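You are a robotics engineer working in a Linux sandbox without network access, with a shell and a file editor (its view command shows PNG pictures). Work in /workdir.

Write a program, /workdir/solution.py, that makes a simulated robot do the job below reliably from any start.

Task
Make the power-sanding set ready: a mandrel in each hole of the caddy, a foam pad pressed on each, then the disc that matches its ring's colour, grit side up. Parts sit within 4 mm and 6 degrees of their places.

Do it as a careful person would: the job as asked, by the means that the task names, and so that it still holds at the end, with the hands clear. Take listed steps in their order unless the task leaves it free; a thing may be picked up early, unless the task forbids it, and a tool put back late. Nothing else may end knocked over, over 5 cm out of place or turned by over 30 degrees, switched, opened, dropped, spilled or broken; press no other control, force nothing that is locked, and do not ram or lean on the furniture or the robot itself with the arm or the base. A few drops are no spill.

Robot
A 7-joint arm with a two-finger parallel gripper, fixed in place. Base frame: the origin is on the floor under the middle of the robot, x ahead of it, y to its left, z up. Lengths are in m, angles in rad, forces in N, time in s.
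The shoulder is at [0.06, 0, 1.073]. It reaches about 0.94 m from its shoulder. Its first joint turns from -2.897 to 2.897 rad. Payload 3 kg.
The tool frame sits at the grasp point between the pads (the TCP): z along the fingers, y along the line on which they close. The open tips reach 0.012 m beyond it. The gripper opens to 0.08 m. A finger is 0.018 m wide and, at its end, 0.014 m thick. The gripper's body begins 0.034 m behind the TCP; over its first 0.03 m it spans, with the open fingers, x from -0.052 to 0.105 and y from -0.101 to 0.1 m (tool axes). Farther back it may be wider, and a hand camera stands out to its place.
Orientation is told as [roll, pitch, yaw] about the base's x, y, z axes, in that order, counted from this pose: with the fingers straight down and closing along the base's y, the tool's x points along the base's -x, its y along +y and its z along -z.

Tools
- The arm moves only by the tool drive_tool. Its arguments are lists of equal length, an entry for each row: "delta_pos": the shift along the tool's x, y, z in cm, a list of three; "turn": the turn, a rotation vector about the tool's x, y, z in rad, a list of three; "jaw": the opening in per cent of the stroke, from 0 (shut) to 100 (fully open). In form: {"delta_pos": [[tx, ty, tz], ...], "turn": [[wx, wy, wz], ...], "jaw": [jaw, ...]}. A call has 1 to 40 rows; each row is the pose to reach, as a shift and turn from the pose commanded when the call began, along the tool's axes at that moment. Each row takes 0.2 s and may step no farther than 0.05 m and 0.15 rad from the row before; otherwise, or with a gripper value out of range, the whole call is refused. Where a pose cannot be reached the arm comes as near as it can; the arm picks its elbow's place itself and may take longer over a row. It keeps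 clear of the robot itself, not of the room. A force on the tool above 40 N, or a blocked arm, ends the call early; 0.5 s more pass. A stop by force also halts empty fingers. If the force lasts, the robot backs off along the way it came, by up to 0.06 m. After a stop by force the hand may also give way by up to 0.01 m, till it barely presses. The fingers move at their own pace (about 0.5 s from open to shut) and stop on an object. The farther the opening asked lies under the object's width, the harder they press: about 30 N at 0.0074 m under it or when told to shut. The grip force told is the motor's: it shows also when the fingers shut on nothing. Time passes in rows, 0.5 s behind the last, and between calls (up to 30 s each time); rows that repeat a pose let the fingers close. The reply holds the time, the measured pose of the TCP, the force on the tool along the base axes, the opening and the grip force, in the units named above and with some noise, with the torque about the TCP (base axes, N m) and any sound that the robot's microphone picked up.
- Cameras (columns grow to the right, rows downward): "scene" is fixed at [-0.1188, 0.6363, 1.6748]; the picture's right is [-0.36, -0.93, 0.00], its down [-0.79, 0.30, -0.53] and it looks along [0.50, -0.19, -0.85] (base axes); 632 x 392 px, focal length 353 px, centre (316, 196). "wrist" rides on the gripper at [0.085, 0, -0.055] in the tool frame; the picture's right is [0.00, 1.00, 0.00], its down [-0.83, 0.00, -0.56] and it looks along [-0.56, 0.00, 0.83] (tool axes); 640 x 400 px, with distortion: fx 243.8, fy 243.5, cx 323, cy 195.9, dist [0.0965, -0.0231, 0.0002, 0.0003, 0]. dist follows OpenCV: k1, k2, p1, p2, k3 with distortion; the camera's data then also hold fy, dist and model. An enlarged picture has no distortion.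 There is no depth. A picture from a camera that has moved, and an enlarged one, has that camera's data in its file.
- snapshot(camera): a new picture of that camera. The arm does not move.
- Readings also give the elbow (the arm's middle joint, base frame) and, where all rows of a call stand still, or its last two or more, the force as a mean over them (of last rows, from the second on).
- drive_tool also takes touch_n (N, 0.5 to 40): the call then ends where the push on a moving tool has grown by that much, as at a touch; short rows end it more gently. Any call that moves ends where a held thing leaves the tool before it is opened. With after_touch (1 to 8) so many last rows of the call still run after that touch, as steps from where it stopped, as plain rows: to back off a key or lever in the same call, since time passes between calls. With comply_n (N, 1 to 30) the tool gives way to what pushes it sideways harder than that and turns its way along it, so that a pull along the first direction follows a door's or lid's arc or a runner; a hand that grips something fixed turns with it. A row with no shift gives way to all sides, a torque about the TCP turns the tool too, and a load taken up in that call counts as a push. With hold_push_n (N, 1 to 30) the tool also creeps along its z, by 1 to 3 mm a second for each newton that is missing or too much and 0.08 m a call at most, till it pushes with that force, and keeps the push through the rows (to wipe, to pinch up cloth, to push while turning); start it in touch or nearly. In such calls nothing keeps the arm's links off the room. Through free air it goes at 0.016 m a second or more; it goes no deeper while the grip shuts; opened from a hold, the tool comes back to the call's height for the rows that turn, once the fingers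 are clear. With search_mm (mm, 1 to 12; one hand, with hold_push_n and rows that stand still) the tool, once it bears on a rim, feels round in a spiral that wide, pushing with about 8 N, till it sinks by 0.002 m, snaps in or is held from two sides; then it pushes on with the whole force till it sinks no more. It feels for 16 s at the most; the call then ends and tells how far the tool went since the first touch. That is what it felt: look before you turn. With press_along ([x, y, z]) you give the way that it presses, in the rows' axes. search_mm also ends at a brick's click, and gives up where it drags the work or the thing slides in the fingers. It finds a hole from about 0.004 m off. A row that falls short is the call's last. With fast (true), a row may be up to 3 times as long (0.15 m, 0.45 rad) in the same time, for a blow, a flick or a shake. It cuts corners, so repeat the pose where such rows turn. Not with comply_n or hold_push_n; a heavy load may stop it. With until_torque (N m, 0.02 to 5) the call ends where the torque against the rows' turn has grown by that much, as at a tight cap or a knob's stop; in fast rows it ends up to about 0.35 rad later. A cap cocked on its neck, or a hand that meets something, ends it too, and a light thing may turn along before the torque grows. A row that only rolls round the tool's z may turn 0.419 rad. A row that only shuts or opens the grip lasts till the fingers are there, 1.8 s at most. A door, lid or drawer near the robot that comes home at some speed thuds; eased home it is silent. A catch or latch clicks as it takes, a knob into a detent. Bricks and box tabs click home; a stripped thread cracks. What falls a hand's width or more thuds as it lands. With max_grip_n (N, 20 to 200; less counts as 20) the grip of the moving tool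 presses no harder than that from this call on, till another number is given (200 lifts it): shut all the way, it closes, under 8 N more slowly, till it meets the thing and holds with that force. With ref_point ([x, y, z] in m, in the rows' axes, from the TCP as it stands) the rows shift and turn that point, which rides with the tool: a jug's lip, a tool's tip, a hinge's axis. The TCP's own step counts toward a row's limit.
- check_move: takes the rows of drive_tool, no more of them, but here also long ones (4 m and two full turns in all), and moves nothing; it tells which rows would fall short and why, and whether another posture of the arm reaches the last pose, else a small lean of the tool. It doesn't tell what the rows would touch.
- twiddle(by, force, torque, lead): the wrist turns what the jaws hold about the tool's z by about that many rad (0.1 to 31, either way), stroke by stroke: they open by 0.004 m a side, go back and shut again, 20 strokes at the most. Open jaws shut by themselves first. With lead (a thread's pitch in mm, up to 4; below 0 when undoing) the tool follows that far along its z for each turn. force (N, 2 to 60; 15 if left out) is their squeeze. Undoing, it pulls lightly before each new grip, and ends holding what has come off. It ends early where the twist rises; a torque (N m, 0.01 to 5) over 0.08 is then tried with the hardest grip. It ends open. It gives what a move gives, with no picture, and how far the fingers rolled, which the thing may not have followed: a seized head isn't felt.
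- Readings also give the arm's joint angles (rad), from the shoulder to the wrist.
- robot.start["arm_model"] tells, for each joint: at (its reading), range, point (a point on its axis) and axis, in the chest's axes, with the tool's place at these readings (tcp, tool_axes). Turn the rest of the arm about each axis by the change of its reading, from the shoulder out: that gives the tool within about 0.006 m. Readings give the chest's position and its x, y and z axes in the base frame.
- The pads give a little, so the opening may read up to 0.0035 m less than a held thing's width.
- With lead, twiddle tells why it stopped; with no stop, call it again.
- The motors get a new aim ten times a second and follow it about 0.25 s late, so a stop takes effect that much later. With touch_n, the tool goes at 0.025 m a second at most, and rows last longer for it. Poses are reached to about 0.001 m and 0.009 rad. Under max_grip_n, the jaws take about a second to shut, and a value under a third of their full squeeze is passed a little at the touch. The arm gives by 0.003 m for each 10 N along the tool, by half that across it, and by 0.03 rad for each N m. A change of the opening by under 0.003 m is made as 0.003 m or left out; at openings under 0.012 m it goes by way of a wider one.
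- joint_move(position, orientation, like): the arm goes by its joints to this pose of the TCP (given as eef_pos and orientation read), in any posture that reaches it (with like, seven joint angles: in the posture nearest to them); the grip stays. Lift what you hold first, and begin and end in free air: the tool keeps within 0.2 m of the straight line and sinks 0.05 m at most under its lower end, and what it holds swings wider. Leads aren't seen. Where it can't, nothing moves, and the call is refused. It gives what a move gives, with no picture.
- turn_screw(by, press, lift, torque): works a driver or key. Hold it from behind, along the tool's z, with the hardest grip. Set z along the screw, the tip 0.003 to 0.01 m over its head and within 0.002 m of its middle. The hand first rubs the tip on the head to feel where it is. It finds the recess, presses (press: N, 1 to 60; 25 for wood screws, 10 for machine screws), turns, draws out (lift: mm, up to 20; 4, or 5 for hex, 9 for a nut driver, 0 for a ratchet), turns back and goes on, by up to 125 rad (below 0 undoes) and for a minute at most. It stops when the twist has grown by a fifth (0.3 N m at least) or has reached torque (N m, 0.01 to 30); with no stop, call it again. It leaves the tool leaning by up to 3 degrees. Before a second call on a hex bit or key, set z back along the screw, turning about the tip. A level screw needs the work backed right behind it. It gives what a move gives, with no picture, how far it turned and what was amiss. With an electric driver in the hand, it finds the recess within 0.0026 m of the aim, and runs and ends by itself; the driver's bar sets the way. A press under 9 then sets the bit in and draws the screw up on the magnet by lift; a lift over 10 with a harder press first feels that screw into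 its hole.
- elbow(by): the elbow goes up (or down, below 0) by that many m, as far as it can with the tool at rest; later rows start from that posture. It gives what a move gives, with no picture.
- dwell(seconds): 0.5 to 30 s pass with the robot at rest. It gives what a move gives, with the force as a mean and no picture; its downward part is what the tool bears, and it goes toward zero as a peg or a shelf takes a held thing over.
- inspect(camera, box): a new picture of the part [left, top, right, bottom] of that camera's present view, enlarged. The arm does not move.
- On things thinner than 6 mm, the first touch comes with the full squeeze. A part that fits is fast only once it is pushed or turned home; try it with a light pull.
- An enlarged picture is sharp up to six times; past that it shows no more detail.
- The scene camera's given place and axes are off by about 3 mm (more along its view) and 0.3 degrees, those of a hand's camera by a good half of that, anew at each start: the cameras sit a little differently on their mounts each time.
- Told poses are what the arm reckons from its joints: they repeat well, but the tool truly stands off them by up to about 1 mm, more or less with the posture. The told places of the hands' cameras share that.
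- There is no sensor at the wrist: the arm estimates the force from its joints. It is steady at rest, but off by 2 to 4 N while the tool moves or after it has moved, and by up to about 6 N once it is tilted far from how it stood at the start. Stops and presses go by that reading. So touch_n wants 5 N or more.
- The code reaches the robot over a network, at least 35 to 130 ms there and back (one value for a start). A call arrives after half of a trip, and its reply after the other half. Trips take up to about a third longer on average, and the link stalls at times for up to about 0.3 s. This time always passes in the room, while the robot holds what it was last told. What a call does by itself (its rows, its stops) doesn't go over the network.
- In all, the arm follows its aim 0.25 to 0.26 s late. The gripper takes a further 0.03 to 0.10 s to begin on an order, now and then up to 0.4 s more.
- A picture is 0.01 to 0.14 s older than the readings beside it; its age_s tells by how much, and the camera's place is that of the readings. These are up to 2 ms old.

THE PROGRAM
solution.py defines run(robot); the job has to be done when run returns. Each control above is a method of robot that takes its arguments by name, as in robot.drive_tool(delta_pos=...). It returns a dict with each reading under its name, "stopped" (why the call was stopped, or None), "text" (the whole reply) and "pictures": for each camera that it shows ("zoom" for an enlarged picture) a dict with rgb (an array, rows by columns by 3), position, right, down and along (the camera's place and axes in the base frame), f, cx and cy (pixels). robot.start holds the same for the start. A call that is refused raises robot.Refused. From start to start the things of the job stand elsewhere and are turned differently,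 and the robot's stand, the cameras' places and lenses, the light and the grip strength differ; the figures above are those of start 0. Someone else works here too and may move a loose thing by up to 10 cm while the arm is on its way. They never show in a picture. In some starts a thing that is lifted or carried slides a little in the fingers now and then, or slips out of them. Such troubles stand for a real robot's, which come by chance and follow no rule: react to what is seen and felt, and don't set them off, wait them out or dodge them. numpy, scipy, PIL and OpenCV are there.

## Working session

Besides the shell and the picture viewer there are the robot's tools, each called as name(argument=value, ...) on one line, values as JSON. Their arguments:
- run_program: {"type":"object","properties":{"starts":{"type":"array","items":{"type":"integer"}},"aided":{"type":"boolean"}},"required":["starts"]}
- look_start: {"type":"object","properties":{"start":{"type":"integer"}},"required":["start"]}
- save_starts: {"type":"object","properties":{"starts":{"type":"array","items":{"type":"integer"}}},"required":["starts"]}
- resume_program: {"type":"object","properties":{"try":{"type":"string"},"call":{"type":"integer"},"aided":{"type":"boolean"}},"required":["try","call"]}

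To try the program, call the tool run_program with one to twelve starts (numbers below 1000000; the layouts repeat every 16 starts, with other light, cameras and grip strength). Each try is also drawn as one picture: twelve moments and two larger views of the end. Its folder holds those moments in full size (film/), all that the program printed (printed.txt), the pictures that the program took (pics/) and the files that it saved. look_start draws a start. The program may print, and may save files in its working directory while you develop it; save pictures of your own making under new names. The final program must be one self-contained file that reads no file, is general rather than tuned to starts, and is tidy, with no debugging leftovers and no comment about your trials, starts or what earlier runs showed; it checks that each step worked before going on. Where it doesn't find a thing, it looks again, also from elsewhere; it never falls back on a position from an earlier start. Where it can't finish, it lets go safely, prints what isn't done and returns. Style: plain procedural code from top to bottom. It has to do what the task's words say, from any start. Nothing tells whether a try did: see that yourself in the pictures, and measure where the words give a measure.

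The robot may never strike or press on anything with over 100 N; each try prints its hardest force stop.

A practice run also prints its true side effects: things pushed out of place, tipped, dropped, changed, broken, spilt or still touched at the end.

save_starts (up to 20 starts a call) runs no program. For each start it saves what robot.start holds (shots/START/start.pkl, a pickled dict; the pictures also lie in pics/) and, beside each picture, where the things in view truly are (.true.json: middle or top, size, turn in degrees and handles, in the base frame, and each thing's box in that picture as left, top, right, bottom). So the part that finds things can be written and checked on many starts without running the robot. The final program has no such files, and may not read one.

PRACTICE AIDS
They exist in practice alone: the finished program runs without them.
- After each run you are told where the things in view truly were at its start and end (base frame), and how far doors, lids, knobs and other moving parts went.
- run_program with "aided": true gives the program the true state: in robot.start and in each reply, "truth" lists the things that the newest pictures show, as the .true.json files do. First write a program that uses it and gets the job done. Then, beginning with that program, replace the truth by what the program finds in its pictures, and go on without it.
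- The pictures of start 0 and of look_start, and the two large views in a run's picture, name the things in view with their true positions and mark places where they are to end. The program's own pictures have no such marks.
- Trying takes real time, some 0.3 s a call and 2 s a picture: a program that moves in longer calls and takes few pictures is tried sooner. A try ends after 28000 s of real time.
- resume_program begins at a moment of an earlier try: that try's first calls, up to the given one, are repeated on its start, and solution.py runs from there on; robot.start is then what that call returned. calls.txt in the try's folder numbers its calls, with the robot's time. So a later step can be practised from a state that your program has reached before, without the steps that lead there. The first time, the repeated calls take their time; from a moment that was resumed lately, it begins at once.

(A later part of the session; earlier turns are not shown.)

```bash
cd /workdir && cat src/a_head.py src/b_see.py
```

```text
"""Makes the power-sanding set ready: six mandrels, then six foam pads, then six discs.

Every part is found in the pictures, measured by fitting its rims to the edges in a close look,
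measured again in the hand, and checked once more where it was put.
"""
from functools import lru_cache
from types import SimpleNamespace as Record

import cv2
import numpy as np
from scipy.ndimage import maximum_filter1d
from scipy.optimize import linear_sum_assignment
from scipy.spatial.transform import Rotation

UP = np.array([0.0, 0.0, 1.0])

# The parts, in the order in which they go on: the radius and the depth under the top face of each circular edge.
PROFILE = {
    "mandrel": [(0.025, 0.0), (0.025, 0.0014), (0.025, 0.0096), (0.0094, 0.016), (0.0081, 0.023), (0.003, 0.023), (0.003, 0.0465)],
    "pad": [(0.025, 0.0), (0.025, 0.011), (0.0246, 0.012)],
    "disc": [(0.026, 0.0), (0.026, 0.0038), (0.026, 0.005)],
}
KINDS = list(PROFILE)
THICKNESS = {"mandrel": 0.0096, "pad": 0.012, "disc": 0.005}
RISE = {"mandrel": 0.023, "pad": 0.012, "disc": 0.005}
SHANK = 0.024
HUES = {"red": 3, "yellow": 46, "green": 135, "blue": 215, "purple": 275}
COLOURS = [*HUES, "white"]
KIND_OF = {"black": "mandrel", "orange": "pad", **{colour: "disc" for colour in COLOURS}}
REST_HEIGHT = {"mandrel": 0.047, "pad": 0.012, "disc": 0.02}

# What betrays a part: a patch in a mask, the part's colour and the patch's least half-width. Slim ones stand on edge.
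SLIM = 0.004
SIGNS = [("black", "black", 0.008), *[(colour, colour, 0.011) for colour in ["orange", *COLOURS]],
         ("dim", "black", 0.0065), ("orange", "orange", 0.0035)]
FAINT_SIGNS = [*[(colour, colour, 0.001) for colour in HUES], ("dull", "white", 0.001)]

# The caddy, about the middle of its six holes and with the red ring's row first, and the things around it.
HOLES = np.array([[x, y, 0.0] for y in (0.046, -0.046) for x in (-0.08, 0.0, 0.08)])
RING_RADIUS = 0.034
CADDY_MIDDLE, CADDY_HALF, CADDY_HEIGHT = (0.0, -0.008, 0.0), (0.125, 0.095), 0.036
TRAY_HEIGHT = 0.009
BAR_PITCH, BAR_HALF, BAR_HEIGHT = 0.085, (0.015, 0.071), 0.033
CARD_WIDTH, CARD_HEIGHT, CARD_LEAN = 0.42, 0.275, 0.14
WOOD_HUE, MAT_HUE = 34, 130
CELL, SEARCH_STEP = 0.003, 0.002

# Overviews: the direction from the caddy's, the distance from the shoulder and the hand's lean.
STATIONS = [((0.0, 0.6, -0.3), (0.55, 0.6, -0.22), (0.5, 0.54, -0.55), (-0.5, 0.54, -0.55), (-0.55, 0.6, -0.22)),
            ((0.0, 0.54, -0.55), (0.35, 0.7, -0.1), (0.7, 0.55, -0.3), (-0.35, 0.7, -0.1), (-0.7, 0.55, -0.3))]

# The robot.
SHOULDER = np.array([0.06, 0.0, 1.073])
DOWN = np.diag([-1.0, 1.0, -1.0])
REACH = (0.28, 0.716)
WRIST_MIDDLE, WRIST_RANGE = 0.87, 2.5
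STROKE = 0.08
FINGER_END, FINGER_HALF = 0.012, 0.009
MARGIN, WALL_MARGIN = 0.012, 0.05

# How the parts are handled: jaw openings, leans of the hand, and the push that makes a part fast.
OPEN, RELEASE = 0.068, 0.058
GRIP = {"mandrel": 0.032, "pad": 0.035, "disc": 0.046}
GRIP_DEPTH = {"mandrel": 0.003, "pad": 0.006, "disc": 0.0065}
LEANS = np.radians([0, -10, 10, -18, 18, -26, 26, -33, 33, -39, 39, -45, 45, -52])
STEEP_LEANS = np.radians([54, -60, 63, -70, 72, -80, 81, 90])
TIPPING = {"mandrel": 1.8, "pad": 1.15, "disc": 1.3}
ROLL_PUSH = 0.004
PRESS = 15


# ---------------------------------------------------------------- geometry

def unit(v):
    return v / np.linalg.norm(v, axis=-1, keepdims=True)


def turn(rotvec):
    return Rotation.from_rotvec(rotvec).as_matrix()


def heading(angle):
    return np.array([np.cos(angle), np.sin(angle), 0.0])


def azimuth(point):
    """The direction in which a point lies from the shoulder."""
    return np.arctan2(point[1] - SHOULDER[1], point[0] - SHOULDER[0])


def angle_between(a, b):
    return float(np.arccos(np.clip(a @ b, -1, 1)))


def swing(axis):
    """The rotation vector of the shortest turn that takes the vertical to this axis."""
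    side = np.cross(UP, axis)
    size = np.linalg.norm(side)
    return angle_between(UP, axis) * (side / size if size > 1e-9 else heading(0))


def spokes(axis, count):
    """Unit vectors evenly around an axis."""
    angles = (np.arange(count) + 0.5) * 2 * np.pi / count
    return np.stack([np.cos(angles), np.sin(angles), 0 * angles], 1) @ turn(swing(axis)).T


AROUND = spokes(UP, 72)


def box_corners(low, high):
    return np.array([[x, y, z] for x in (low[0], high[0]) for y in (low[1], high[1]) for z in (low[2], high[2])])


def part_at(kind, middle, axis):
    """A part, given by the middle of its wide end and by its axis, which points out of its top face."""
    return Record(kind=kind, top=middle + THICKNESS[kind] / 2 * axis, axis=axis)


def middle_of(part):
    return part.top - THICKNESS[part.kind] / 2 * part.axis


def part_points(part):
    """Points on the edges of a part."""
    return np.vstack([part.top - depth * part.axis + radius * spokes(part.axis, 16) for radius, depth in PROFILE[part.kind]])


# ---------------------------------------------------------------- pictures

def camera_axes(picture):
    return np.array([picture["right"], picture["down"], picture["along"]], float)


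def make_view(picture, gain=1.0, mount=np.zeros(6)):
    """A picture with its colours balanced and its camera's place corrected."""
    axes = camera_axes(picture)
    rgb = cv2.GaussianBlur(picture["rgb"].astype(np.float32), (0, 0), 0.9) * np.float32(gain) / 255
    mix = np.float32([[1 / 3, 1 / 3, 1 / 3], [1.3, -1.3, 0], [0.6, 0.6, -1.2]])
    return Record(eye=np.array(picture["position"]) + mount[:3] @ axes, axes=turn(mount[3:]) @ axes,
                  focal=np.array([picture["f"], picture.get("fy", picture["f"])]),
                  centre=np.array([picture["cx"], picture["cy"]]) - 0.5,
                  dist=picture.get("dist", np.zeros(5)), rgb=rgb, tones=rgb @ mix.T,
                  clear=np.ones(rgb.shape[:2], np.uint8))


def project(view, points):
    """Pixel positions of points; those behind the camera land far outside the picture."""
    local = (points - view.eye) @ view.axes.T
    flat = local[..., :2] / np.maximum(local[..., 2:], 0.005)
    r2 = np.minimum((flat ** 2).sum(-1, keepdims=True), 3.0)
    k1, k2, _, _, k3 = view.dist
    return view.centre + view.focal * flat * (1 + r2 * (k1 + r2 * (k2 + r2 * k3)))


def sample(image, pixels):
    """The image's values at a 2-d array of pixel positions, zero outside it."""
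    return cv2.remap(image, np.float32(pixels), None, cv2.INTER_LINEAR)


def is_clear(view, pixels):
    height, width = view.clear.shape
    inside = ((pixels > 2) & (pixels < [width - 3, height - 3])).all(-1)
    return inside & (sample(view.clear, pixels.reshape(-1, *pixels.shape[-2:])).reshape(inside.shape) > 0)


def hide(view, points):
    """Marks the outline of these points as showing nothing of interest."""
    pixels = np.clip(project(view, points), -5000, 5000)
    cv2.fillConvexPoly(view.clear, cv2.convexHull(np.int32(pixels.round())), 0)


def level_grid(centre, half, step):
    """A square of points on the level plane through centre, indexed by [y, x]."""
    span = np.arange(-half, half + step / 2, step)
    x, y = np.meshgrid(span, span)
    return np.stack([x, y, 0 * x], -1) + centre


def from_above(view, grid):
    """The picture laid on a level grid: its colours and where it shows anything."""
    pixels = project(view, grid)
    return sample(view.rgb, pixels), is_clear(view, pixels)


def at_height(view, point, height):
    """Where the line of sight to a point meets a level plane."""
    return view.eye + (point - view.eye) * (height - view.eye[2]) / (point[2] - view.eye[2])


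def disk(radius):
    return cv2.getStructuringElement(cv2.MORPH_ELLIPSE, (2 * int(radius) + 1,) * 2)


def tidy(mask, operation, radius):
    return cv2.morphologyEx(np.uint8(mask), operation, disk(radius)) > 0


def hue_gap(hue, other):
    return np.abs((hue - other + 180) % 360 - 180)


def is_grey(hue, saturation):
    """Whether a colour is grey, or only tinged by the light that the table throws back."""
    return saturation < np.where(hue_gap(hue, WOOD_HUE) < 10, 0.32, 0.24)


def has_colour(rgb, colour):
    """Which pixels may show a part of this colour, in light or in shade."""
    hue, saturation, value = cv2.split(cv2.cvtColor(np.float32(rgb), cv2.COLOR_RGB2HSV))
    if colour == "black":
        return (value < 0.15) | (is_grey(hue, saturation) & (value < 0.42))
    if colour == "white":
        return is_grey(hue, saturation) & (value > 0.24)
    return (hue_gap(hue, HUES.get(colour, WOOD_HUE)) < 25) & (saturation > (0.48 if colour == "orange" else 0.24))


def median_colour(view, points):
    """Hue, saturation and value that the picture shows at these points."""
    pixels = project(view, points)[None]
    rgb = np.median(sample(view.rgb, pixels)[0], axis=0)
    return cv2.cvtColor(np.float32([[rgb]]), cv2.COLOR_RGB2HSV)[0, 0]


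# ---------------------------------------------------------------- fitting models to edges

def nearest_edges(view, pixels, normals, reach):
    """For each pixel, the distance along its normal to the best edge within reach, and its contrast."""
    steps = np.arange(-int(reach) - 3, int(reach) + 4)
    across = normals[:, ::-1] * [1, -1]
    lines = pixels[:, None] + steps[None, :, None] * normals[:, None]
    profile = sum(sample(view.tones, lines + side * across[:, None]) for side in (-1.5, 0, 1.5)) / 3
    slope = np.linalg.norm(profile[:, 2:] - profile[:, :-2], axis=2)
    before, here, after = slope[:, :-2], slope[:, 1:-1], slope[:, 2:]
    contrast = here / (profile[:, 2:-2, 0] + 0.08) * ((here >= before) & (here > after))
    contrast *= is_clear(view, lines[:, 2:-2])
    steps = steps[2:-2]
    best = np.argmax(contrast / (contrast + 0.2) * np.exp(-0.7 * (steps / reach) ** 2), axis=1)
    rows = np.arange(len(best))
    bend = np.minimum(before - 2 * here + after, -1e-9)[rows, best]
    return steps[best] + np.clip(0.5 * (before - after)[rows, best] / bend, -1, 1), contrast[rows, best]


def fit_edges(views, model, start, spread, reaches):
    """Moves a model's parameters until its edges lie on those of the pictures.

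    model(parameters, view) gives points on its edges, their directions and their weights (0 if hidden).
    spread is how far each parameter is expected from start; reaches are the search widths in metres.
    Returns the parameters and the share of the edges that was found.
    """
    values, spread = np.array(start, float), np.array(spread, float)
    share = 0.0
    for reach in reaches:
        slopes, gaps, trust, scales, found, total = [], [], [], [], 0.0, 0.0
        for view in views:
            points, directions, weights = model(values, view)
            pixels = project(view, points)
            use = (weights > 0) & is_clear(view, pixels[None])[0]
            if use.sum() < 8:
                continue
            pixels = pixels[use]
            normals = unit(project(view, (points + 1e-4 * directions)[use]) - pixels)[:, ::-1] * [1, -1]
            size = view.focal[0] / max(np.median((points[use] - view.eye) @ view.axes[2]), 0.02)
            width = max(reach * size, 2.0)
            gap, contrast = nearest_edges(view, pixels, normals, width)
            shifted = [project(view, model(values + step, view)[0][use]) for step in np.diag(spread * 1e-3)]
            slopes.append(np.stack([((s - pixels) * normals).sum(1) * 1e3 for s in shifted], 1))
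            sure = np.clip((contrast - 0.02) / 0.04, 0, 1)
            gaps.append(gap)
            trust.append(weights[use] * sure)
            scales.append(np.full(len(gap), 0.2 + width / 5))
            found += (weights[use] * sure * np.clip(2 - np.abs(gap) / max(0.8, 0.0002 * size), 0, 1)).sum()
            total += weights[use].sum()
        if not slopes:
            return values, 0.0
        slopes, gaps, trust, scales = map(np.concatenate, (slopes, gaps, trust, scales))
        share = found / max(total, 30)
        step = np.zeros(len(values))
        for looseness in (3, 1.5, 1, 1):
            weights = trust / (1 + ((gaps - slopes @ step) / (scales * looseness)) ** 2) ** 2 / (2 * scales) ** 2
            step = np.linalg.solve(slopes.T @ (weights[:, None] * slopes) + np.eye(len(values)),
                                   slopes.T @ (weights * gaps) - (values - start) / spread)
        values = values + step * spread
    return values, share


@lru_cache
def flanks(kind):
    """Radius and depth of points along the steep stretches of a part's profile, two millimetres apart."""
    profile = np.array(PROFILE[kind])
    return np.vstack([np.linspace(upper, lower, int((lower - upper)[1] / 0.002) + 2)[1:-1]
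                      for upper, lower in zip(profile, profile[1:]) if (lower - upper)[1] > abs(lower - upper)[0]])


def part_edges(kind, eye):
    """An upright part's edges about its middle, as seen from eye: its outline counts most."""
    half = THICKNESS[kind] / 2
    profile = np.array([(0.0, 0.0), *PROFILE[kind], (0.0, PROFILE[kind][-1][1])])
    radius, depth = profile[1:-1].T[..., None]
    circles = radius[..., None] * AROUND + (half - depth)[..., None] * UP
    outward, upward = ((eye - circles) * AROUND).sum(2), (eye - circles)[..., 2]
    out, down = np.diff(profile, axis=0).T[..., None]
    facing = np.int32(down[:-1] * outward + out[:-1] * upward > 0) + (down[1:] * outward + out[1:] * upward > 0)
    facing[(facing == 1) & (out[:-1] * down[1:] < down[:-1] * out[1:])] = 0

    toward = eye * [1, 1, 0] + 1e-9
    width, level = flanks(kind).T[..., None]
    cosine = np.minimum(width / np.linalg.norm(toward), 0.99)
    sine = np.sqrt(1 - cosine ** 2)
    lines = [width * (cosine * unit(toward) + sign * sine * np.cross(UP, unit(toward))) + (half - level) * UP for sign in (-1, 1)]

    points = np.vstack([*circles, *lines])
    directions = np.vstack([*[np.cross(UP, AROUND)] * len(circles), [UP] * 2 * len(width)])
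    weights = np.append(np.choose(facing, [0.0, 1.0, 0.3]) * radius / radius[0], [sine * (1 - unit(eye)[2] ** 2)] * 2)
    under = -half - points[:, 2]
    crossing = points + (eye - points) * (under / np.maximum(eye[2] - points[:, 2], 1e-6))[:, None]
    weights[(under > 0.001) & (np.linalg.norm(crossing[:, :2], axis=1) < radius[0] + 0.001)] = 0
    return points, directions, weights


def fit_part(views, part, reach=0.006, spread=(0.01, 0.01, 0.01, 0.1, 0.1), across=heading(0), width=None):
    """Fits a part's pose to the pictures.

    spread is how far it may be shifted along, and tilted about, its own axes, of which y lies along across.
    width is what a soft part is squeezed to, roughly along across.
    """
    ahead = unit(np.cross(across, part.axis) + 1e-6)
    frame = np.column_stack([ahead, np.cross(part.axis, ahead), part.axis])

    def pose(values):
        return middle_of(part) + frame @ values[:3], frame @ turn([*values[3:5], 0])

    def model(values, view):
        middle, shape = pose(values)
        if width:
            line = heading(np.pi / 2 + values[6])
            shape = shape @ (np.eye(3) + np.outer(line, line) * (values[5] / PROFILE[part.kind][0][0] / 2 - 1))
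        points, directions, weights = part_edges(part.kind, np.linalg.solve(shape, view.eye - middle))
        return middle + points @ shape.T, directions @ shape.T, weights

    start, spread = ([0] * 5 + [width, 0], [*spread, 0.0001, 0.1]) if width else ([0] * 5, spread)
    values, share = fit_edges(views, model, start, spread, [*np.geomspace(reach, 0.0005, 6), 0.0004, 0.0004])
    middle, axes = pose(values)
    return Record(**vars(part_at(part.kind, middle, axes[:, 2])), share=share)


def hole_places(pose):
    """The holes of a caddy whose pose is x, y, z and yaw."""
    return HOLES @ turn(pose[3] * UP).T + pose[:3]


def ring_edges(middles):
    points = np.vstack([middle + RING_RADIUS * AROUND for middle in middles])
    return points, np.tile(np.cross(UP, AROUND), (len(middles), 1)), np.ones(len(points))


def fit_caddy(views, pose, reach=0.012, height_spread=0.02):
    return fit_edges(views, lambda values, view: ring_edges(hole_places(values)), pose,
                     [0.02, 0.02, height_spread, 0.1], np.geomspace(reach, 0.0006, 8))


def fit_mount(views, pose):
    """Finds the caddy's pose together with how the hand's camera sits on its mount."""
    def model(values, view):
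        points, directions, weights = ring_edges(hole_places(values))
        local = ((points - view.eye) @ view.axes.T - values[4:7]) @ turn(values[7:]).T
        return view.eye + local @ view.axes, directions, weights

    values, share = fit_edges(views, model, [*pose, *np.zeros(6)], [0.02] * 3 + [0.1] + [0.002] * 3 + [0.003] * 3,
                              np.geomspace(0.008, 0.0005, 9))
    return values[:4], values[4:], share


def edge_field(view, grid):
    """How the edges run at the points of a grid: their doubled angle, as two images."""
    tones = sample(view.tones, project(view, grid))
    gx, gy = cv2.Sobel(tones, -1, 1, 0) / 8, cv2.Sobel(tones, -1, 0, 1) / 8
    power = (gx ** 2 + gy ** 2).sum(2) + (0.04 * (tones[..., 0] + 0.1)) ** 2
    return np.dstack([(gx ** 2 - gy ** 2).sum(2), 2 * (gx * gy).sum(2)]) / power[..., None]


@lru_cache
def templates(kind):
    """Axes all round, and for each the edge field of a part that is seen from straight above."""
    count, half, eye = 300, 22, 0.25 * UP
    levels = 1 - (2 * np.arange(count if kind == "mandrel" else count // 2 + 8) + 1) / count
    axes = [np.sqrt(1 - z ** 2) * heading(2.4 * index) + z * UP for index, z in enumerate(levels)]
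    fields = []
    for axis in axes:
        frame = turn(swing(axis))
        points, directions, weights = part_edges(kind, eye @ frame)
        points, (dx, dy, _) = points @ frame.T, frame @ directions.T
        column, row = np.int32(points[:, :2] * eye[2] / (eye[2] - points[:, 2:]) / SEARCH_STEP + half + 0.5).clip(0, 2 * half).T
        length = np.hypot(dx, dy) + 1e-9
        field = np.zeros((2 * half + 1, 2 * half + 1, 2), np.float32)
        np.add.at(field, (row, column), np.stack([dy ** 2 - dx ** 2, -2 * dx * dy], 1) * (weights / length)[:, None])
        fields.append(cv2.GaussianBlur(field, (0, 0), 0.6) / (weights @ length + 40))
    return np.array(axes), np.array(fields)


def search_part(view, kind, colour, point, heights):
    """The likeliest poses, in any posture, of a part that shows near a point and lies between two heights."""
    axes, fields = templates(kind)
    frame = turn(swing(unit(view.eye - point)))
    size, slack = fields.shape[1], 12
    offsets = level_grid(np.zeros(3), (size // 2 + slack) * SEARCH_STEP, SEARCH_STEP) @ frame.T
    far, near = (np.linalg.norm(at_height(view, point, min(height, view.eye[2] - 0.03)) - view.eye) for height in heights)
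    guesses = []
    for distance in np.geomspace(near, far, int(np.log(far / near) / 0.08) + 2):
        grid = view.eye - distance * frame[:, 2] + offsets
        field = edge_field(view, grid) * is_clear(view, project(view, grid))[..., None]
        windows = np.lib.stride_tricks.sliding_window_view(field, fields.shape[1:])
        scores = windows.reshape(-1, fields[0].size) @ fields.reshape(len(axes), -1).T
        inner = np.s_[size // 2:-(size // 2), size // 2:-(size // 2)]
        coloured = cv2.blur(np.float32(has_colour(from_above(view, grid)[0], colour)), (5, 5))
        scores *= np.clip(2 * coloured[inner], 0, 1).reshape(-1, 1)
        middles = grid[inner].reshape(-1, 3)
        guesses += [(scores[:, k].max(), middles[scores[:, k].argmax()], frame @ axes[k]) for k in np.argsort(-scores.max(0))[:12]]
    chosen = []
    for _, middle, axis in sorted(guesses, key=lambda guess: -guess[0]):
        if all(angle_between(axis, other.axis) > 0.25 or np.linalg.norm(middle - middle_of(other)) > 0.025 for other in chosen):
            chosen.append(part_at(kind, middle, axis))
    return chosen[:7]


def search_caddy(view, centre, half, heights):
    """Looks for the pattern of six rings on level planes. Returns the best pose and its share of edges."""
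    step = 0.003
    offsets = level_grid(np.zeros(3), RING_RADIUS + 3 * step, step)
    ring = np.exp(-0.5 * ((np.linalg.norm(offsets, axis=2) - RING_RADIUS) / (0.7 * step)) ** 2)
    double = 2 * np.arctan2(offsets[..., 1], offsets[..., 0])
    yaws = np.radians(np.arange(0, 180, 2))
    patterns = np.array([hole_places(np.array([0, 0, 0, yaw])) for yaw in yaws])
    guesses = []
    for height in heights:
        grid = level_grid(np.array([*centre[:2], height]), half, step)
        field = edge_field(view, grid)
        response = (cv2.filter2D(field[..., 0], -1, ring * np.cos(double))
                    + cv2.filter2D(field[..., 1], -1, ring * np.sin(double))) / np.float32(ring.sum())
        near = cv2.dilate(response, disk(1))
        peaks = np.flatnonzero(response == cv2.dilate(response, disk(8)))
        peaks = grid.reshape(-1, 3)[peaks[np.argsort(-response.flat[peaks])[:8]]]
        middles = (peaks[:, None, None] - patterns[None]).reshape(-1, 3)
        turns = np.broadcast_to(np.arange(len(yaws))[None, :, None], (len(peaks), len(yaws), 6)).ravel()
        scores = sample(near, (middles[:, None] + patterns[turns] - grid[0, 0])[..., :2] / step).mean(1)
        best = np.argmax(scores)
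        guesses.append((scores[best], [*middles[best], yaws[turns[best]]]))
    fits = [fit_caddy([view], pose, 0.008) for _, pose in sorted(guesses, reverse=True)[:3]]
    return max(fits, key=lambda fit: fit[1])
```

```bash
cd /workdir && cat src/c_find.py
```

```text
# ---------------------------------------------------------------- finding things

def block(centre, yaw=0.0, half=(0.0, 0.0), radius=0.0, slope=0.0):
    """Something that stands on the table: a rounded rectangle about centre, which lies in its top."""
    return Record(centre=np.array(centre), yaw=yaw, half=np.array(half), radius=radius, slope=slope)


def block_around(cells, grid):
    """The smallest rectangular block that holds these cells of a grid, with its x along its length."""
    centre, size, angle = cv2.minAreaRect(np.float32(grid[cells][:, :2]))
    return block([*centre, grid[0, 0, 2]], np.radians(angle + 90 * (size[0] < size[1])), np.sort(size)[::-1] / 2)


def offsets_from(thing, points):
    """How far each point lies beside a block, and how far above it."""
    local = (points - thing.centre) @ turn(thing.yaw * UP)
    x, y = np.abs(local[..., 0]) - thing.half[0], np.abs(local[..., 1]) - thing.half[1]
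    beside = np.hypot(np.maximum(x, 0), np.maximum(y, 0)) + np.minimum(np.maximum(x, y), 0) - thing.radius
    return beside, local[..., 2] - thing.slope * local[..., 1]


def gaps_to(thing, points):
    """How far each point stays clear of a block."""
    beside, above = offsets_from(thing, points)
    return np.maximum(beside, above / np.hypot(1, thing.slope))


def blobs(mask, least):
    """The connected pieces of a mask that have at least so many cells."""
    count, labels, stats, _ = cv2.connectedComponentsWithStats(np.uint8(mask))
    return [labels == label for label in range(1, count) if stats[label, cv2.CC_STAT_AREA] >= least]


def colour_masks(job, view, grid):
    """Sorts the cells of a level grid by the colour that the view shows there, judged against the table's."""
    rgb, seen = from_above(view, grid)
    hue, saturation, value = cv2.split(cv2.cvtColor(rgb, cv2.COLOR_RGB2HSV))
    around = level_grid(np.array([*view.eye[:2], job.table]), 0.5, 0.01)
    rgb, usable = from_above(view, around)
    hsv = cv2.cvtColor(rgb, cv2.COLOR_RGB2HSV)[usable & (gaps_to(caddy_block(job), around) > 0.02)]
    wooden = hsv[(hue_gap(hsv[:, 0], WOOD_HUE) < 12) & (hsv[:, 1] > 0.2) & (hsv[:, 1] < 0.5) & (hsv[:, 2] > 0.2)]
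    wood = np.median(wooden, axis=0) if len(wooden) > 20 else (WOOD_HUE, 0.4, 0.5)
    light = value / wood[2]
    masks = {name: (hue_gap(hue, middle) < 18) & (saturation > 0.3) & (light > 0.5) for name, middle in HUES.items()}
    masks["yellow"] &= (hue > wood[0] + 7) & (saturation > 0.5)
    masks["white"] = (saturation < 0.14) & (light > 1.15)
    masks["pale"] = (saturation < 0.16) & (light > 0.9)
    masks["dull"] = (saturation < 0.7 * wood[1]) & (light > 0.7)
    masks["black"] = (saturation < 0.18) & (light < 0.42)
    masks["dim"] = (saturation < 0.75 * wood[1]) & (light < 0.68) & ((hue_gap(hue, MAT_HUE) > 70) | (saturation < 0.03))
    masks["orange"] = (hue_gap(hue, wood[0]) < 7) & (saturation > wood[1] + 0.1) & (light > 0.6)
    masks["wood"] = (hue_gap(hue, wood[0]) < 12) & (saturation > 0.2) & (light > 0.8)
    masks["mat"] = (hue_gap(hue, MAT_HUE) < 70) & (saturation > 0.03) & (saturation < 0.3) & (np.abs(light - 0.65) < 0.3)
    return {name: mask & seen for name, mask in masks.items()}


def caddy_block(job):
    return block(job.caddy[:3] + turn(job.caddy[3] * UP) @ CADDY_MIDDLE, job.caddy[3], CADDY_HALF)


def read_rings(views, pose):
    """The colours of the caddy's rings, and the white balance that the white one gives."""
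    circles = hole_places(pose)[:, None] + 0.6 * RING_RADIUS * spokes(UP, 24)
    samples = np.hstack([sample(view.rgb, project(view, circles)) for view in views])
    shown = np.hstack([is_clear(view, project(view, circles)) for view in views])
    rgb = np.array([np.median(ring[seen] if seen.any() else ring, axis=0) for ring, seen in zip(samples, shown)])
    white = rgb[np.argmax(rgb.min(1))]
    gain = white.mean() / white
    hue, saturation, _ = cv2.cvtColor(np.float32([rgb * gain]), cv2.COLOR_RGB2HSV)[0].T
    costs = [hue_gap(hue, middle) + 90 * (saturation < 0.15) for middle in HUES.values()] + [200 * saturation]
    _, order = linear_sum_assignment(np.transpose(costs))
    return [COLOURS[index] for index in order], gain


def vote(job, views, height, colour, rivals):
    """A level grid round the caddy, and the cells that more views show in this colour than in a rival one."""
    grid = level_grid(np.array([*job.caddy[:2], job.table + height]), 0.7, CELL)
    masks = [colour_masks(job, view, grid) for view in views]
    return grid, sum(np.int32(mask[colour]) - sum(mask[rival] for rival in rivals) for mask in masks) > 0


def find_card(job, views):
    """The instruction card, found by its lower edge, as a sloping block; None if it doesn't show."""
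    grid, paper = vote(job, views, 0.0, "pale", ["wood"])
    paper = np.float32(tidy(paper, cv2.MORPH_CLOSE, 2))
    offsets = level_grid(np.zeros(3), 80 * CELL, CELL)
    ahead = azimuth(job.caddy)
    best = (0.5, None, None)
    for yaw in ahead + np.radians(np.arange(-75, 75, 1.5)):
        along, back = np.abs(offsets @ heading(yaw - np.pi / 2)), offsets @ heading(yaw)
        inside = (along < CARD_WIDTH / 2) & (back >= 0) & (back < 0.01)
        outside = (along < CARD_WIDTH / 2 + 0.02) & (np.abs(back) < 0.01) & ~inside
        scores = cv2.filter2D(paper, -1, inside / inside.sum() - 1.5 * outside / outside.sum())
        if scores.max() > best[0]:
            best = (scores.max(), yaw, grid.reshape(-1, 3)[np.argmax(scores)])
    _, yaw, foot = best
    if foot is None:
        return None
    middle = foot + (CARD_LEAN * heading(yaw) + CARD_HEIGHT * UP) / 2
    return block(middle, yaw - np.pi / 2, [CARD_WIDTH / 2 + 0.005, CARD_LEAN / 2], 0.0, CARD_HEIGHT / CARD_LEAN)


def card_corners(card):
    corners = box_corners([*-card.half, 0], [*card.half, 0])
    corners[:, 2] = card.slope * corners[:, 1]
    return corners @ turn(card.yaw * UP).T + card.centre


def find_rack(grid, wood, tray):
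    """The three wooden bars of the mandrels' rack, if a tray holds them."""
    def score(middle):
        return sample(wood, (middle + cells - grid[0, 0])[..., :2] / CELL).mean()

    frame = turn(tray.yaw * UP)
    bars = np.outer([-BAR_PITCH, 0, BAR_PITCH], frame[:, 0])
    cells = bars[:, None] + (level_grid(np.zeros(3), 1, 0.125) * [*BAR_HALF, 0]).reshape(-1, 3) @ frame.T
    middle = max(level_grid(np.array([*tray.centre[:2], grid[0, 0, 2]]), 0.012, 0.002).reshape(-1, 3), key=score)
    return [block(middle + bar, tray.yaw, BAR_HALF) for bar in bars] if score(middle) > 0.45 else []


def find_trays(job, views):
    """Blocks for the trays and for the rack in one of them."""
    grid, mat = vote(job, views, TRAY_HEIGHT, "mat", ["wood"])
    mat = tidy(tidy(mat, cv2.MORPH_OPEN, 2), cv2.MORPH_CLOSE, 0.035 / CELL)
    trays = [block_around(cells, grid) for cells in blobs(mat, 0.015 / CELL ** 2)]
    trays = [block(tray.centre, tray.yaw, tray.half + 0.005) for tray in trays if tray.half[0] < 0.22]
    grid, wood = vote(job, views, BAR_HEIGHT, "wood", ["mat"])
    return trays + [bar for tray in trays for bar in find_rack(grid, np.float32(wood), tray)]


def find_table(job, views):
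    """The table's top, as far as the views show it."""
    grid, wood = vote(job, views, 0.0, "wood", ["black"])
    wood = tidy(tidy(wood, cv2.MORPH_OPEN, 3), cv2.MORPH_CLOSE, 0.03 / CELL)
    return block_around(max(blobs(wood, 1), key=np.sum), grid)


def walls_at(tabletop):
    """Tall blocks at the table's two ends, where a wall or a machine may stand."""
    beyond = (tabletop.half[0] + 1) * heading(tabletop.yaw)
    return [block(tabletop.centre + side * beyond + 2 * UP, tabletop.yaw, [1 + WALL_MARGIN, 2]) for side in (-1, 1)]


def inside_table(job, points):
    """How far points lie within the table's edges."""
    return -offsets_from(job.tabletop, points)[0]


def nearest_hue(hue, hues):
    return min(hues, key=lambda colour: hue_gap(hue, hues[colour]))


def face_colour(view, part):
    """The colour of the face that a part turns to the camera."""
    hue, saturation, value = median_colour(view, middle_of(part) + 0.016 * spokes(part.axis, 24))
    if value >= 0.15 and not is_grey(hue, saturation):
        return nearest_hue(hue, {**HUES, "orange": WOOD_HUE})
    if value > (0.42 if part.kind == "mandrel" else 0.28):
        return "white"
    return "mat" if hue_gap(hue, MAT_HUE) < 55 and saturation > 0.03 else "black"


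def shows_back(view, part):
    """Whether a pad or a disc turns its back, which is pale, to the camera."""
    return part.kind != "mandrel" and part.axis @ unit(view.eye - part.top) < -0.35


def colour_shown(view, part):
    return "white" if shows_back(view, part) else part.colour


def fit_resting(job, views, part):
    """Fits a loose part, and marks the fit down if it sinks into the table, floats, or doesn't show the part's colour."""
    fit, view = fit_part(views, part), views[-1]
    face = middle_of(fit) + np.linspace(0.004, 0.022, 4)[:, None, None] * spokes(fit.axis, 16)
    face = sample(view.rgb, project(view, face))
    if (fit.kind == "pad" and abs(fit.axis[2]) < 0.5 and abs(fit.axis @ unit(view.eye - fit.top)) > 0.35
            and shows_back(view, fit) == (has_colour(face, "orange").mean() > 0.5)):
        vars(fit).update(vars(part_at("pad", middle_of(fit), -fit.axis)))
    points, doubt = part_points(fit), 0.025 * np.linalg.norm(view.eye - fit.top)
    itself = [other for other in job.loose if other.kind == part.kind and np.linalg.norm(other.top - part.top) < 0.03]
    afloat = min(gaps_to(thing, points).min() for thing in obstacles(job, itself)) - 0.012
    sunk = job.table - points[:, 2].min()
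    fit.colour = part.colour
    filled = has_colour(face, colour_shown(view, fit)).mean()
    fit.share -= 15 * max(sunk - doubt, afloat - doubt, 0) + max(0.7 - filled, 0)
    fit.top = at_height(view, fit.top, fit.top[2] + max(sunk, 0))
    fit.whole = is_clear(view, project(view, points)[None]).mean() > 0.9
    fit.trust = fit.share - np.linalg.norm(view.eye - fit.top) + 0.3 * fit.whole
    return fit


def measure_part(job, views, part):
    """Fits a part from where it is believed to be; if that fits badly, searches all postures and those that look alike."""
    def fit_from(middle, axis):
        return fit_resting(job, views, Record(**vars(part_at(part.kind, middle, side * axis)), colour=part.colour))

    view, best = views[-1], fit_resting(job, views, part)
    if best.share > 0.85:
        return best
    side = -1 if shows_back(view, part) else 1
    guesses = search_part(view, part.kind, colour_shown(view, part), middle_of(part), job.table + np.array([0.003, 0.085]))
    found = sorted((fit_from(middle_of(guess), guess.axis) for guess in guesses), key=lambda fit: -fit.share)[:2]
    middle = middle_of(found[0])
    upright = [fit_from(at_height(view, middle, job.table + REST_HEIGHT[part.kind]), UP), fit_from(middle, UP)]
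    for fit in found[:]:
        axis, sight = side * fit.axis, unit(view.eye - middle_of(fit))
        mirrored = 2 * (axis @ sight) * sight - axis
        found += [fit_from(middle_of(fit), twin) for twin in [mirrored, -mirrored, -axis][:3 if part.kind == "mandrel" else 1]]
    for fit in upright:
        if fit.share > best.share + 0.04:
            best = fit
    fit = max(found, key=lambda fit: fit.share)
    return fit if fit.share > best.share + max(0.04, 0.25 * np.linalg.norm(view.eye - middle) - 0.02) else best


def is_wanted(job, colour):
    """Whether a face of this colour may belong to a part that is not yet in its place; a white one may be any part's back."""
    kind = KIND_OF[colour]
    stacks = [job.stacks[job.rings.index(colour)]] if colour in HUES else job.stacks
    return any(len(stack) <= KINDS.index(kind) for stack in stacks)


def patches(mask, grid, narrowest):
    """The middles of a mask's patches that may be parts. A slim patch must also be as long as a part is wide."""
    mask = tidy(mask, cv2.MORPH_CLOSE, 1)
    depth = cv2.GaussianBlur(cv2.distanceTransform(np.uint8(mask), cv2.DIST_L2, 5), (0, 0), 1.5) * SEARCH_STEP
    if narrowest < SLIM:
        blocks = [block_around(cells, grid) for cells in blobs(mask, 50) if depth[cells].max() > narrowest]
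        return [patch.centre for patch in blocks if 0.02 < patch.half[0] < 0.032]
    return grid[(depth == cv2.dilate(depth, disk(10))) & (depth > narrowest) & (depth < 0.04)]


def stacked_parts(job):
    return [part for stack in job.stacks for part in stack]


def behind(view, grid, clouds):
    """The cells of a grid that a view shows behind any of these clouds of points."""
    view = Record(**{**vars(view), "clear": np.ones_like(view.clear)})
    for points in clouds:
        hide(view, points)
    return ~is_clear(view, project(view, grid))


def accounted_for(job, view, grid, colour):
    """The cells in which a view shows a ring of this colour, or a part of this colour that is in its place."""
    cells = behind(view, grid, [part_points(part) for part in stacked_parts(job) if part.colour == colour])
    if colour in job.rings:
        ring = hole_places(job.caddy)[job.rings.index(colour)] + (RING_RADIUS + 0.002) * AROUND
        cells |= behind(view, grid, [ring]) & ~behind(view, grid, map(part_points, stacked_parts(job)))
    return cells


def spot_parts(job, view, centre, half):
    """The parts that a view shows within a square about centre."""
    grid = level_grid(np.array([*centre[:2], job.table + 0.025]), half, SEARCH_STEP)
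    masks = colour_masks(job, view, grid)
    parts = []
    for sign, colour, narrowest in SIGNS + FAINT_SIGNS * (job.sought == "disc"):
        if not is_wanted(job, colour):
            continue
        kind, slim = KIND_OF[colour], narrowest < SLIM
        for point in patches(masks[sign] & ~accounted_for(job, view, grid, colour), grid, narrowest):
            taken = any(np.linalg.norm(at_height(view, middle_of(other), point[2]) - point) < 0.025 for other in parts)
            if taken or inside_table(job, point) < -0.03 or (slim and gaps_to(caddy_block(job), point) < 0.02):
                continue
            part = part_at(kind, at_height(view, point, job.table + REST_HEIGHT[kind]), UP)
            part.colour = colour
            part = measure_part(job, [view], part)
            if (part.share > (0.75 if slim else 0.6) and face_colour(view, part) == colour_shown(view, part)
                    and inside_table(job, at_height(view, middle_of(part), job.table)) > 0.01
                    and middle_of(part)[2] - job.table < 0.11
                    and all(np.linalg.norm(middle_of(part) - middle_of(other)) > 0.02 for other in parts)):
                parts.append(part)
    return parts
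```

```bash
cd /workdir && cat src/d_move.py
```

```text
# ---------------------------------------------------------------- the hand and the room it needs

def hand_boxes(opening):
    """Boxes round the hand in the tool's frame, each with the spacing of its sample points: fingers first."""
    boxes = []
    for side in (-1, 1):
        inner = side * opening / 2
        boxes += [([-FINGER_HALF, inner, -0.008], [FINGER_HALF, inner + side * 0.014, FINGER_END], 0.007),
                  ([-0.012, inner, -0.034], [0.012, inner + side * 0.028, -0.008], 0.01)]
    return boxes + [([-0.054, -0.105, -0.11], [0.035, 0.105, -0.032], 0.02),
                    ([0.035, -0.028, -0.11], [0.11, 0.028, -0.031], 0.02),
                    ([-0.075, -0.1, -0.26], [0.075, 0.1, -0.11], 0.05)]


def hand_points(opening):
    points = []
    for low, high, spacing in hand_boxes(opening):
        lines = [np.linspace(a, b, int(np.ceil(abs(b - a) / spacing)) + 1) for a, b in zip(low, high)]
        cloud = np.stack(np.meshgrid(*lines), -1).reshape(-1, 3)
        points.append(cloud[(np.isclose(cloud, low) | np.isclose(cloud, high)).any(1)])
    return np.vstack(points)


def fingertips(job):
    """Points along the inner edges of the fingers' ends, in the tool's frame."""
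    half = job.reading["gripper_width"] / 2
    return np.array([[x, y, FINGER_END] for x in np.linspace(-FINGER_HALF, FINGER_HALF, 7) for y in (-half, half)])


def part_block(part):
    points = part_points(part)
    centre = (points.min(0) + points.max(0)) / 2
    return block([*centre[:2], points[:, 2].max()], radius=np.linalg.norm((points - centre)[:, :2], axis=1).max())


def obstacles(job, spare=()):
    """All that stands on the table, as blocks, but for the parts to spare."""
    parts = [part for part in job.loose if part.share > 0.7 and is_wanted(job, part.colour)] + stacked_parts(job)
    blocks = [block([0, 0, job.table], half=[2, 2]), *job.trays]
    if job.caddy is not None:
        blocks.append(caddy_block(job))
    blocks += [part_block(part) for part in parts if not any(part is other for other in spare)]
    if job.card:
        blocks.append(block(job.card.centre + 0.015 * UP, job.card.yaw, job.card.half, 0.005, job.card.slope))
    return blocks


def clearances(blocks, opening, poses):
    """The gap between the hand and each block, for each pose of the hand: [block, pose]."""
    positions, axes = map(np.array, zip(*poses))
    cloud = np.einsum("pij,nj->pni", axes, hand_points(opening)) + positions[:, None]
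    near = [thing for thing in blocks if gaps_to(thing, positions).min() < 0.3]
    return np.array([gaps_to(thing, cloud).min(1) for thing in near] + [np.ones(len(positions))])


def stretch_of(position, axes):
    """How far the wrist is from the shoulder with the tool at this pose."""
    wrist = position - 0.207 * axes[:, 2] - SHOULDER
    return np.hypot(wrist @ axes[:, 2], np.linalg.norm(np.cross(wrist, axes[:, 2])) - 0.088)


def coordinates(position, axes):
    """A pose as its position, its tilt and its yaw, which is counted within the wrist's range."""
    tilt = swing(-axes[:, 2])
    level = turn(-tilt) @ axes @ DOWN
    middle = azimuth(position) + WRIST_MIDDLE
    yaw = middle + (np.arctan2(level[1, 0], level[0, 0]) - middle + np.pi) % (2 * np.pi) - np.pi
    return np.array([*position, *tilt, yaw])


def pose_at(values):
    return values[:3], turn(values[3:6]) @ turn(values[6] * UP) @ DOWN


def rotation_between(axes, other):
    return Rotation.from_matrix(axes.T @ other).as_rotvec()


def leaning(point, lean):
    """A grip: an upright thing with its top at this point of the tool's frame, the hand leaning against it."""
    return Record(top=np.array(point, float), axis=np.array([-np.sin(lean), 0.0, -np.cos(lean)]))


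def best_pose(job, grip, top, axis, opening, blocks, prefer=None):
    """The hand's best pose that brings a grip onto top and axis, of all turns about that axis; None if none is."""
    upright = turn(-swing(DOWN @ grip.axis)) @ DOWN
    prefer = coordinates(job.position, job.axes)[6] - azimuth(job.position) if prefer is None else prefer
    options = []
    for spin in np.radians(np.arange(0, 360, 7.5)):
        axes = turn(swing(axis)) @ turn(spin * UP) @ upright
        position = top - axes @ grip.top
        yaw = coordinates(position, axes)[6] - azimuth(position)
        stretch = stretch_of(position, axes)
        failed = any(np.linalg.norm(position - other.position) < 0.03
                     and np.linalg.norm(rotation_between(axes, other.axes)) < 0.3 for other in job.out_of_reach)
        if REACH[0] < stretch < REACH[1] and abs(yaw - WRIST_MIDDLE) < WRIST_RANGE and axes[2, 2] < -0.4 and not failed:
            wrist_bend = 1.5 * (stretch - 0.15) - np.arcsin(axes[:, 2] @ heading(azimuth(position)))
            cost = (np.exp((stretch - REACH[1]) / 0.005) + 3 * max(0.2 - wrist_bend, 0) + 0.08 * abs(yaw - prefer)
                    + 0.02 * (yaw - WRIST_MIDDLE) ** 2 + 8 * axes[2, 1] ** 2)
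            options.append(Record(position=position, axes=axes, cost=cost))
    if not options:
        return None
    gaps = clearances(blocks + job.walls, opening, [(option.position, option.axes) for option in options])
    for option, crowding, gap in zip(options, 2 * np.exp(-np.maximum(gaps, -0.03) / 0.003).sum(0), gaps.min(0)):
        option.cost, option.gap = option.cost + crowding, gap
    best = min(options, key=lambda option: option.cost)
    return best if best.gap > -0.003 else None


# ---------------------------------------------------------------- moving

def note(job, reply):
    job.reading = reply
    job.position = np.array(reply["eef_pos"], float)
    job.axes = Rotation.from_euler("xyz", reply["orientation"]).as_matrix() @ DOWN


def rows_to(job, poses):
    turns = [np.zeros(3)]
    for _, axes in poses:
        short = rotation_between(job.axes, axes)
        turns.append(min(short, short - 2 * np.pi * unit(short + 1e-9), key=lambda way: np.linalg.norm(way - turns[-1])))
    return dict(delta_pos=[(100 * (position - job.position) @ job.axes).tolist() for position, _ in poses],
                turn=np.array(turns[1:]).tolist(), jaw=[100 * job.jaw / STROKE] * len(poses))


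def drive(job, poses, **options):
    """Runs the tool through these poses. Returns whether it went all the way."""
    for first in range(0, len(poses), 20):
        batch = poses[first:first + 20]
        note(job, job.robot.drive_tool(**rows_to(job, batch), **options))
        if job.reading["stopped"] or np.linalg.norm(job.position - batch[-1][0]) > 0.015:
            return False
    return True


def steps_through(stations, step):
    """Coordinates that lead on from the first station through the others, and rest at the last."""
    steps = []
    for start, end in zip(stations, stations[1:]):
        change = np.abs(end - start)
        count = int(np.ceil(max(np.linalg.norm(change[:3]) / step, (np.linalg.norm(change[3:6]) + change[6]) / 0.115)))
        steps += list(np.linspace(start, end, count + 1)[1:])
    return np.array([*steps, stations[-1]])


def move(job, position, axes=None, step=0.04, **options):
    """Goes straight to a pose."""
    stations = [coordinates(job.position, job.axes), coordinates(position, job.axes if axes is None else axes)]
    return drive(job, [pose_at(values) for values in steps_through(stations, step)], **options)


def stay(job, rows=3, **options):
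    """Keeps the pose that is commanded, for the jaws to move or for a steady reading of the force."""
    drive(job, [(job.position, job.axes)] * rows, **options)
    return np.array(job.reading.get("mean force", job.reading["force"]))


def set_jaw(job, *openings):
    """Takes the jaws through these openings, with the hand at rest."""
    job.jaw = openings[-1]
    rows = rows_to(job, [(job.position, job.axes)] * (len(openings) + 3))
    rows["jaw"][:len(openings)] = [100 * float(opening) / STROKE for opening in openings]
    note(job, job.robot.drive_tool(**rows))


def way_to(job, position, axes, radius):
    """Poses that lead to a pose, drawn in to a radius about the shoulder and lifted over what stands on the way.

    A part is carried low, so that it falls only a little way if it slips.
    """
    stations = np.repeat([coordinates(job.position, job.axes), coordinates(position, axes)], 2, axis=0)
    for station in stations[1:3]:
        station[:2] += (SHOULDER[:2] - station[:2]) * max(0, 1 - radius / np.linalg.norm(station[:2] - SHOULDER[:2]))
    way = np.vstack([stations[0], steps_through(stations, 0.035)])
    points, floor = hand_points(job.jaw), job.table + 0.06
    if job.held:
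        way[:-1, 2] = stations[:, 2].min()
        points = np.vstack([points, part_points(job.held)])
        floor = floor if job.held.kind == "mandrel" else job.table + 0.025
    cloud = np.array([points @ frame.T + place for place, frame in map(pose_at, way)])
    needed = np.zeros(len(way))
    for thing in [*obstacles(job), block(floor * UP, half=[2, 2])]:
        beside, above = offsets_from(thing, cloud)
        lifts = np.where(beside < MARGIN, MARGIN * np.hypot(1, thing.slope) - above, -1).max(1)
        needed = np.maximum(needed, way[:, 2] + lifts)
    heights = np.maximum(way[:, 2], maximum_filter1d(needed, 3))
    way[:, 2] = np.minimum(np.maximum.accumulate(heights), np.maximum.accumulate(heights[::-1])[::-1])
    return [pose_at(values) for values in steps_through([stations[0], *way], 0.045)]


def can_reach(job, poses):
    return "would fall short" not in job.robot.check_move(**rows_to(job, poses[::-(len(poses) // 40 + 1)][::-1]))


def high_pose(job, direction, radius=0.56, lean=-0.22):
    """A pose high over the table, above everything on it."""
    position = np.array([*(SHOULDER + radius * heading(direction))[:2], job.table + 0.39])
    return position, turn(direction * UP) @ DOWN @ turn([0, -lean, 0])


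def mend_posture(job):
    """If the empty arm has wound itself up, unwinds it high over the table. Returns whether it did."""
    direction, joints = azimuth(job.position), job.reading["joint angles"]
    slack = np.abs(np.transpose(job.robot.start["arm_model"]["range"]) - joints).min()
    if job.held or (abs(joints[0] - direction) < 1.2 and abs(joints[4]) < 1.8 and slack > 0.1):
        return False
    position, axes = high_pose(job, direction)
    if not drive(job, way_to(job, position, axes, 0.56)):
        move(job, job.position + 0.03 * UP, turn(-swing(-job.axes[:, 2])) @ job.axes)
        move(job, np.array([*job.position[:2], position[2]]))
    try:
        note(job, job.robot.joint_move(position=position.tolist(), like=[direction, 0.2, 0.0, 1.6, 0.0, 1.5, 0.0],
                                       orientation=Rotation.from_matrix(axes @ DOWN).as_euler("xyz").tolist()))
    except job.robot.Refused:
        return False
    return True


def travel(job, position, axes, goal=None):
    """Goes to a pose, or as near above it as is clear, if the arm can then go on to the goal.

    Returns whether the hand got there.
    """
    goal = goal or Record(position=position, axes=axes)
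    for _ in range(2):
        ways = [way_to(job, position, axes, radius) for radius in (1.0, 0.7, 0.55)]
        for way in sorted(ways, key=lambda way: len(way) + 100 * max(place[2] for place, _ in way)):
            if clearances(job.walls, job.jaw, way).min() > -WALL_MARGIN / 2 and can_reach(job, [*way, (goal.position, goal.axes)]):
                return drive(job, way)
        if not mend_posture(job):
            break
    job.out_of_reach.append(goal)
    return False


# ---------------------------------------------------------------- looking

def hand_camera(job):
    """The hand's camera as it stands now, without a picture."""
    return Record(**{**vars(job.camera), "eye": job.position + job.axes @ job.camera.eye, "axes": job.camera.axes @ job.axes.T})


def look(job, point=None, size=0.048):
    """A picture from the hand's camera, enlarged round a point if one is given, with the fingers masked."""
    if point is None:
        reply = job.robot.snapshot(camera="wrist")
    else:
        camera = hand_camera(job)
        limit = np.array(camera.clear.shape[::-1])
        pixels = project(camera, point + size * spokes(unit(camera.eye - point), 12))
        low = np.clip(pixels.min(0), 0, limit - 60)
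        reply = job.robot.inspect(camera="wrist", box=np.int32([*low, *np.clip(pixels.max(0), low + 60, limit)]).tolist())
    picture = reply["pictures"]["wrist" if point is None else "zoom"]
    job.axes = Rotation.from_matrix(camera_axes(picture).T @ job.camera.axes).as_matrix()
    job.position = picture["position"] - job.axes @ job.camera.eye
    view = make_view(picture, job.gain, job.mount)
    for low, high, _ in hand_boxes(job.reading["gripper_width"])[:4]:
        hide(view, box_corners(low, high) @ job.axes.T + job.position)
    if job.card and point is None:
        hide(view, card_corners(job.card))
    return view


def without(view, parts):
    """A view with these parts masked."""
    view = Record(**{**vars(view), "clear": view.clear.copy()})
    for part in parts:
        hide(view, part_points(part))
    return view


def in_hand(job):
    """The held part, in the base frame, as a list: empty if there is none."""
    held = job.held
    return [Record(kind=held.kind, top=job.position + job.axes @ held.top, axis=job.axes @ held.axis)] if held else []


def look_from(job, point, distance, lean=0.0, prefer=None, axis=UP):
    """Brings the hand's camera over a point, with the point well clear of the fingers in its picture."""
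    ray = np.array([-np.sin(0.42), 0.0, np.cos(0.42)])
    for more in (0.0, 0.05, 0.1, 0.16):
        for change in (0.0, -0.3, 0.3, -0.6):
            grip = leaning(job.camera.eye + (distance + more) * ray, lean + change)
            pose = best_pose(job, grip, point, axis, job.jaw, obstacles(job), prefer)
            if pose and pose.gap > 0.008 and travel(job, pose.position, pose.axes):
                return True
    return False
```

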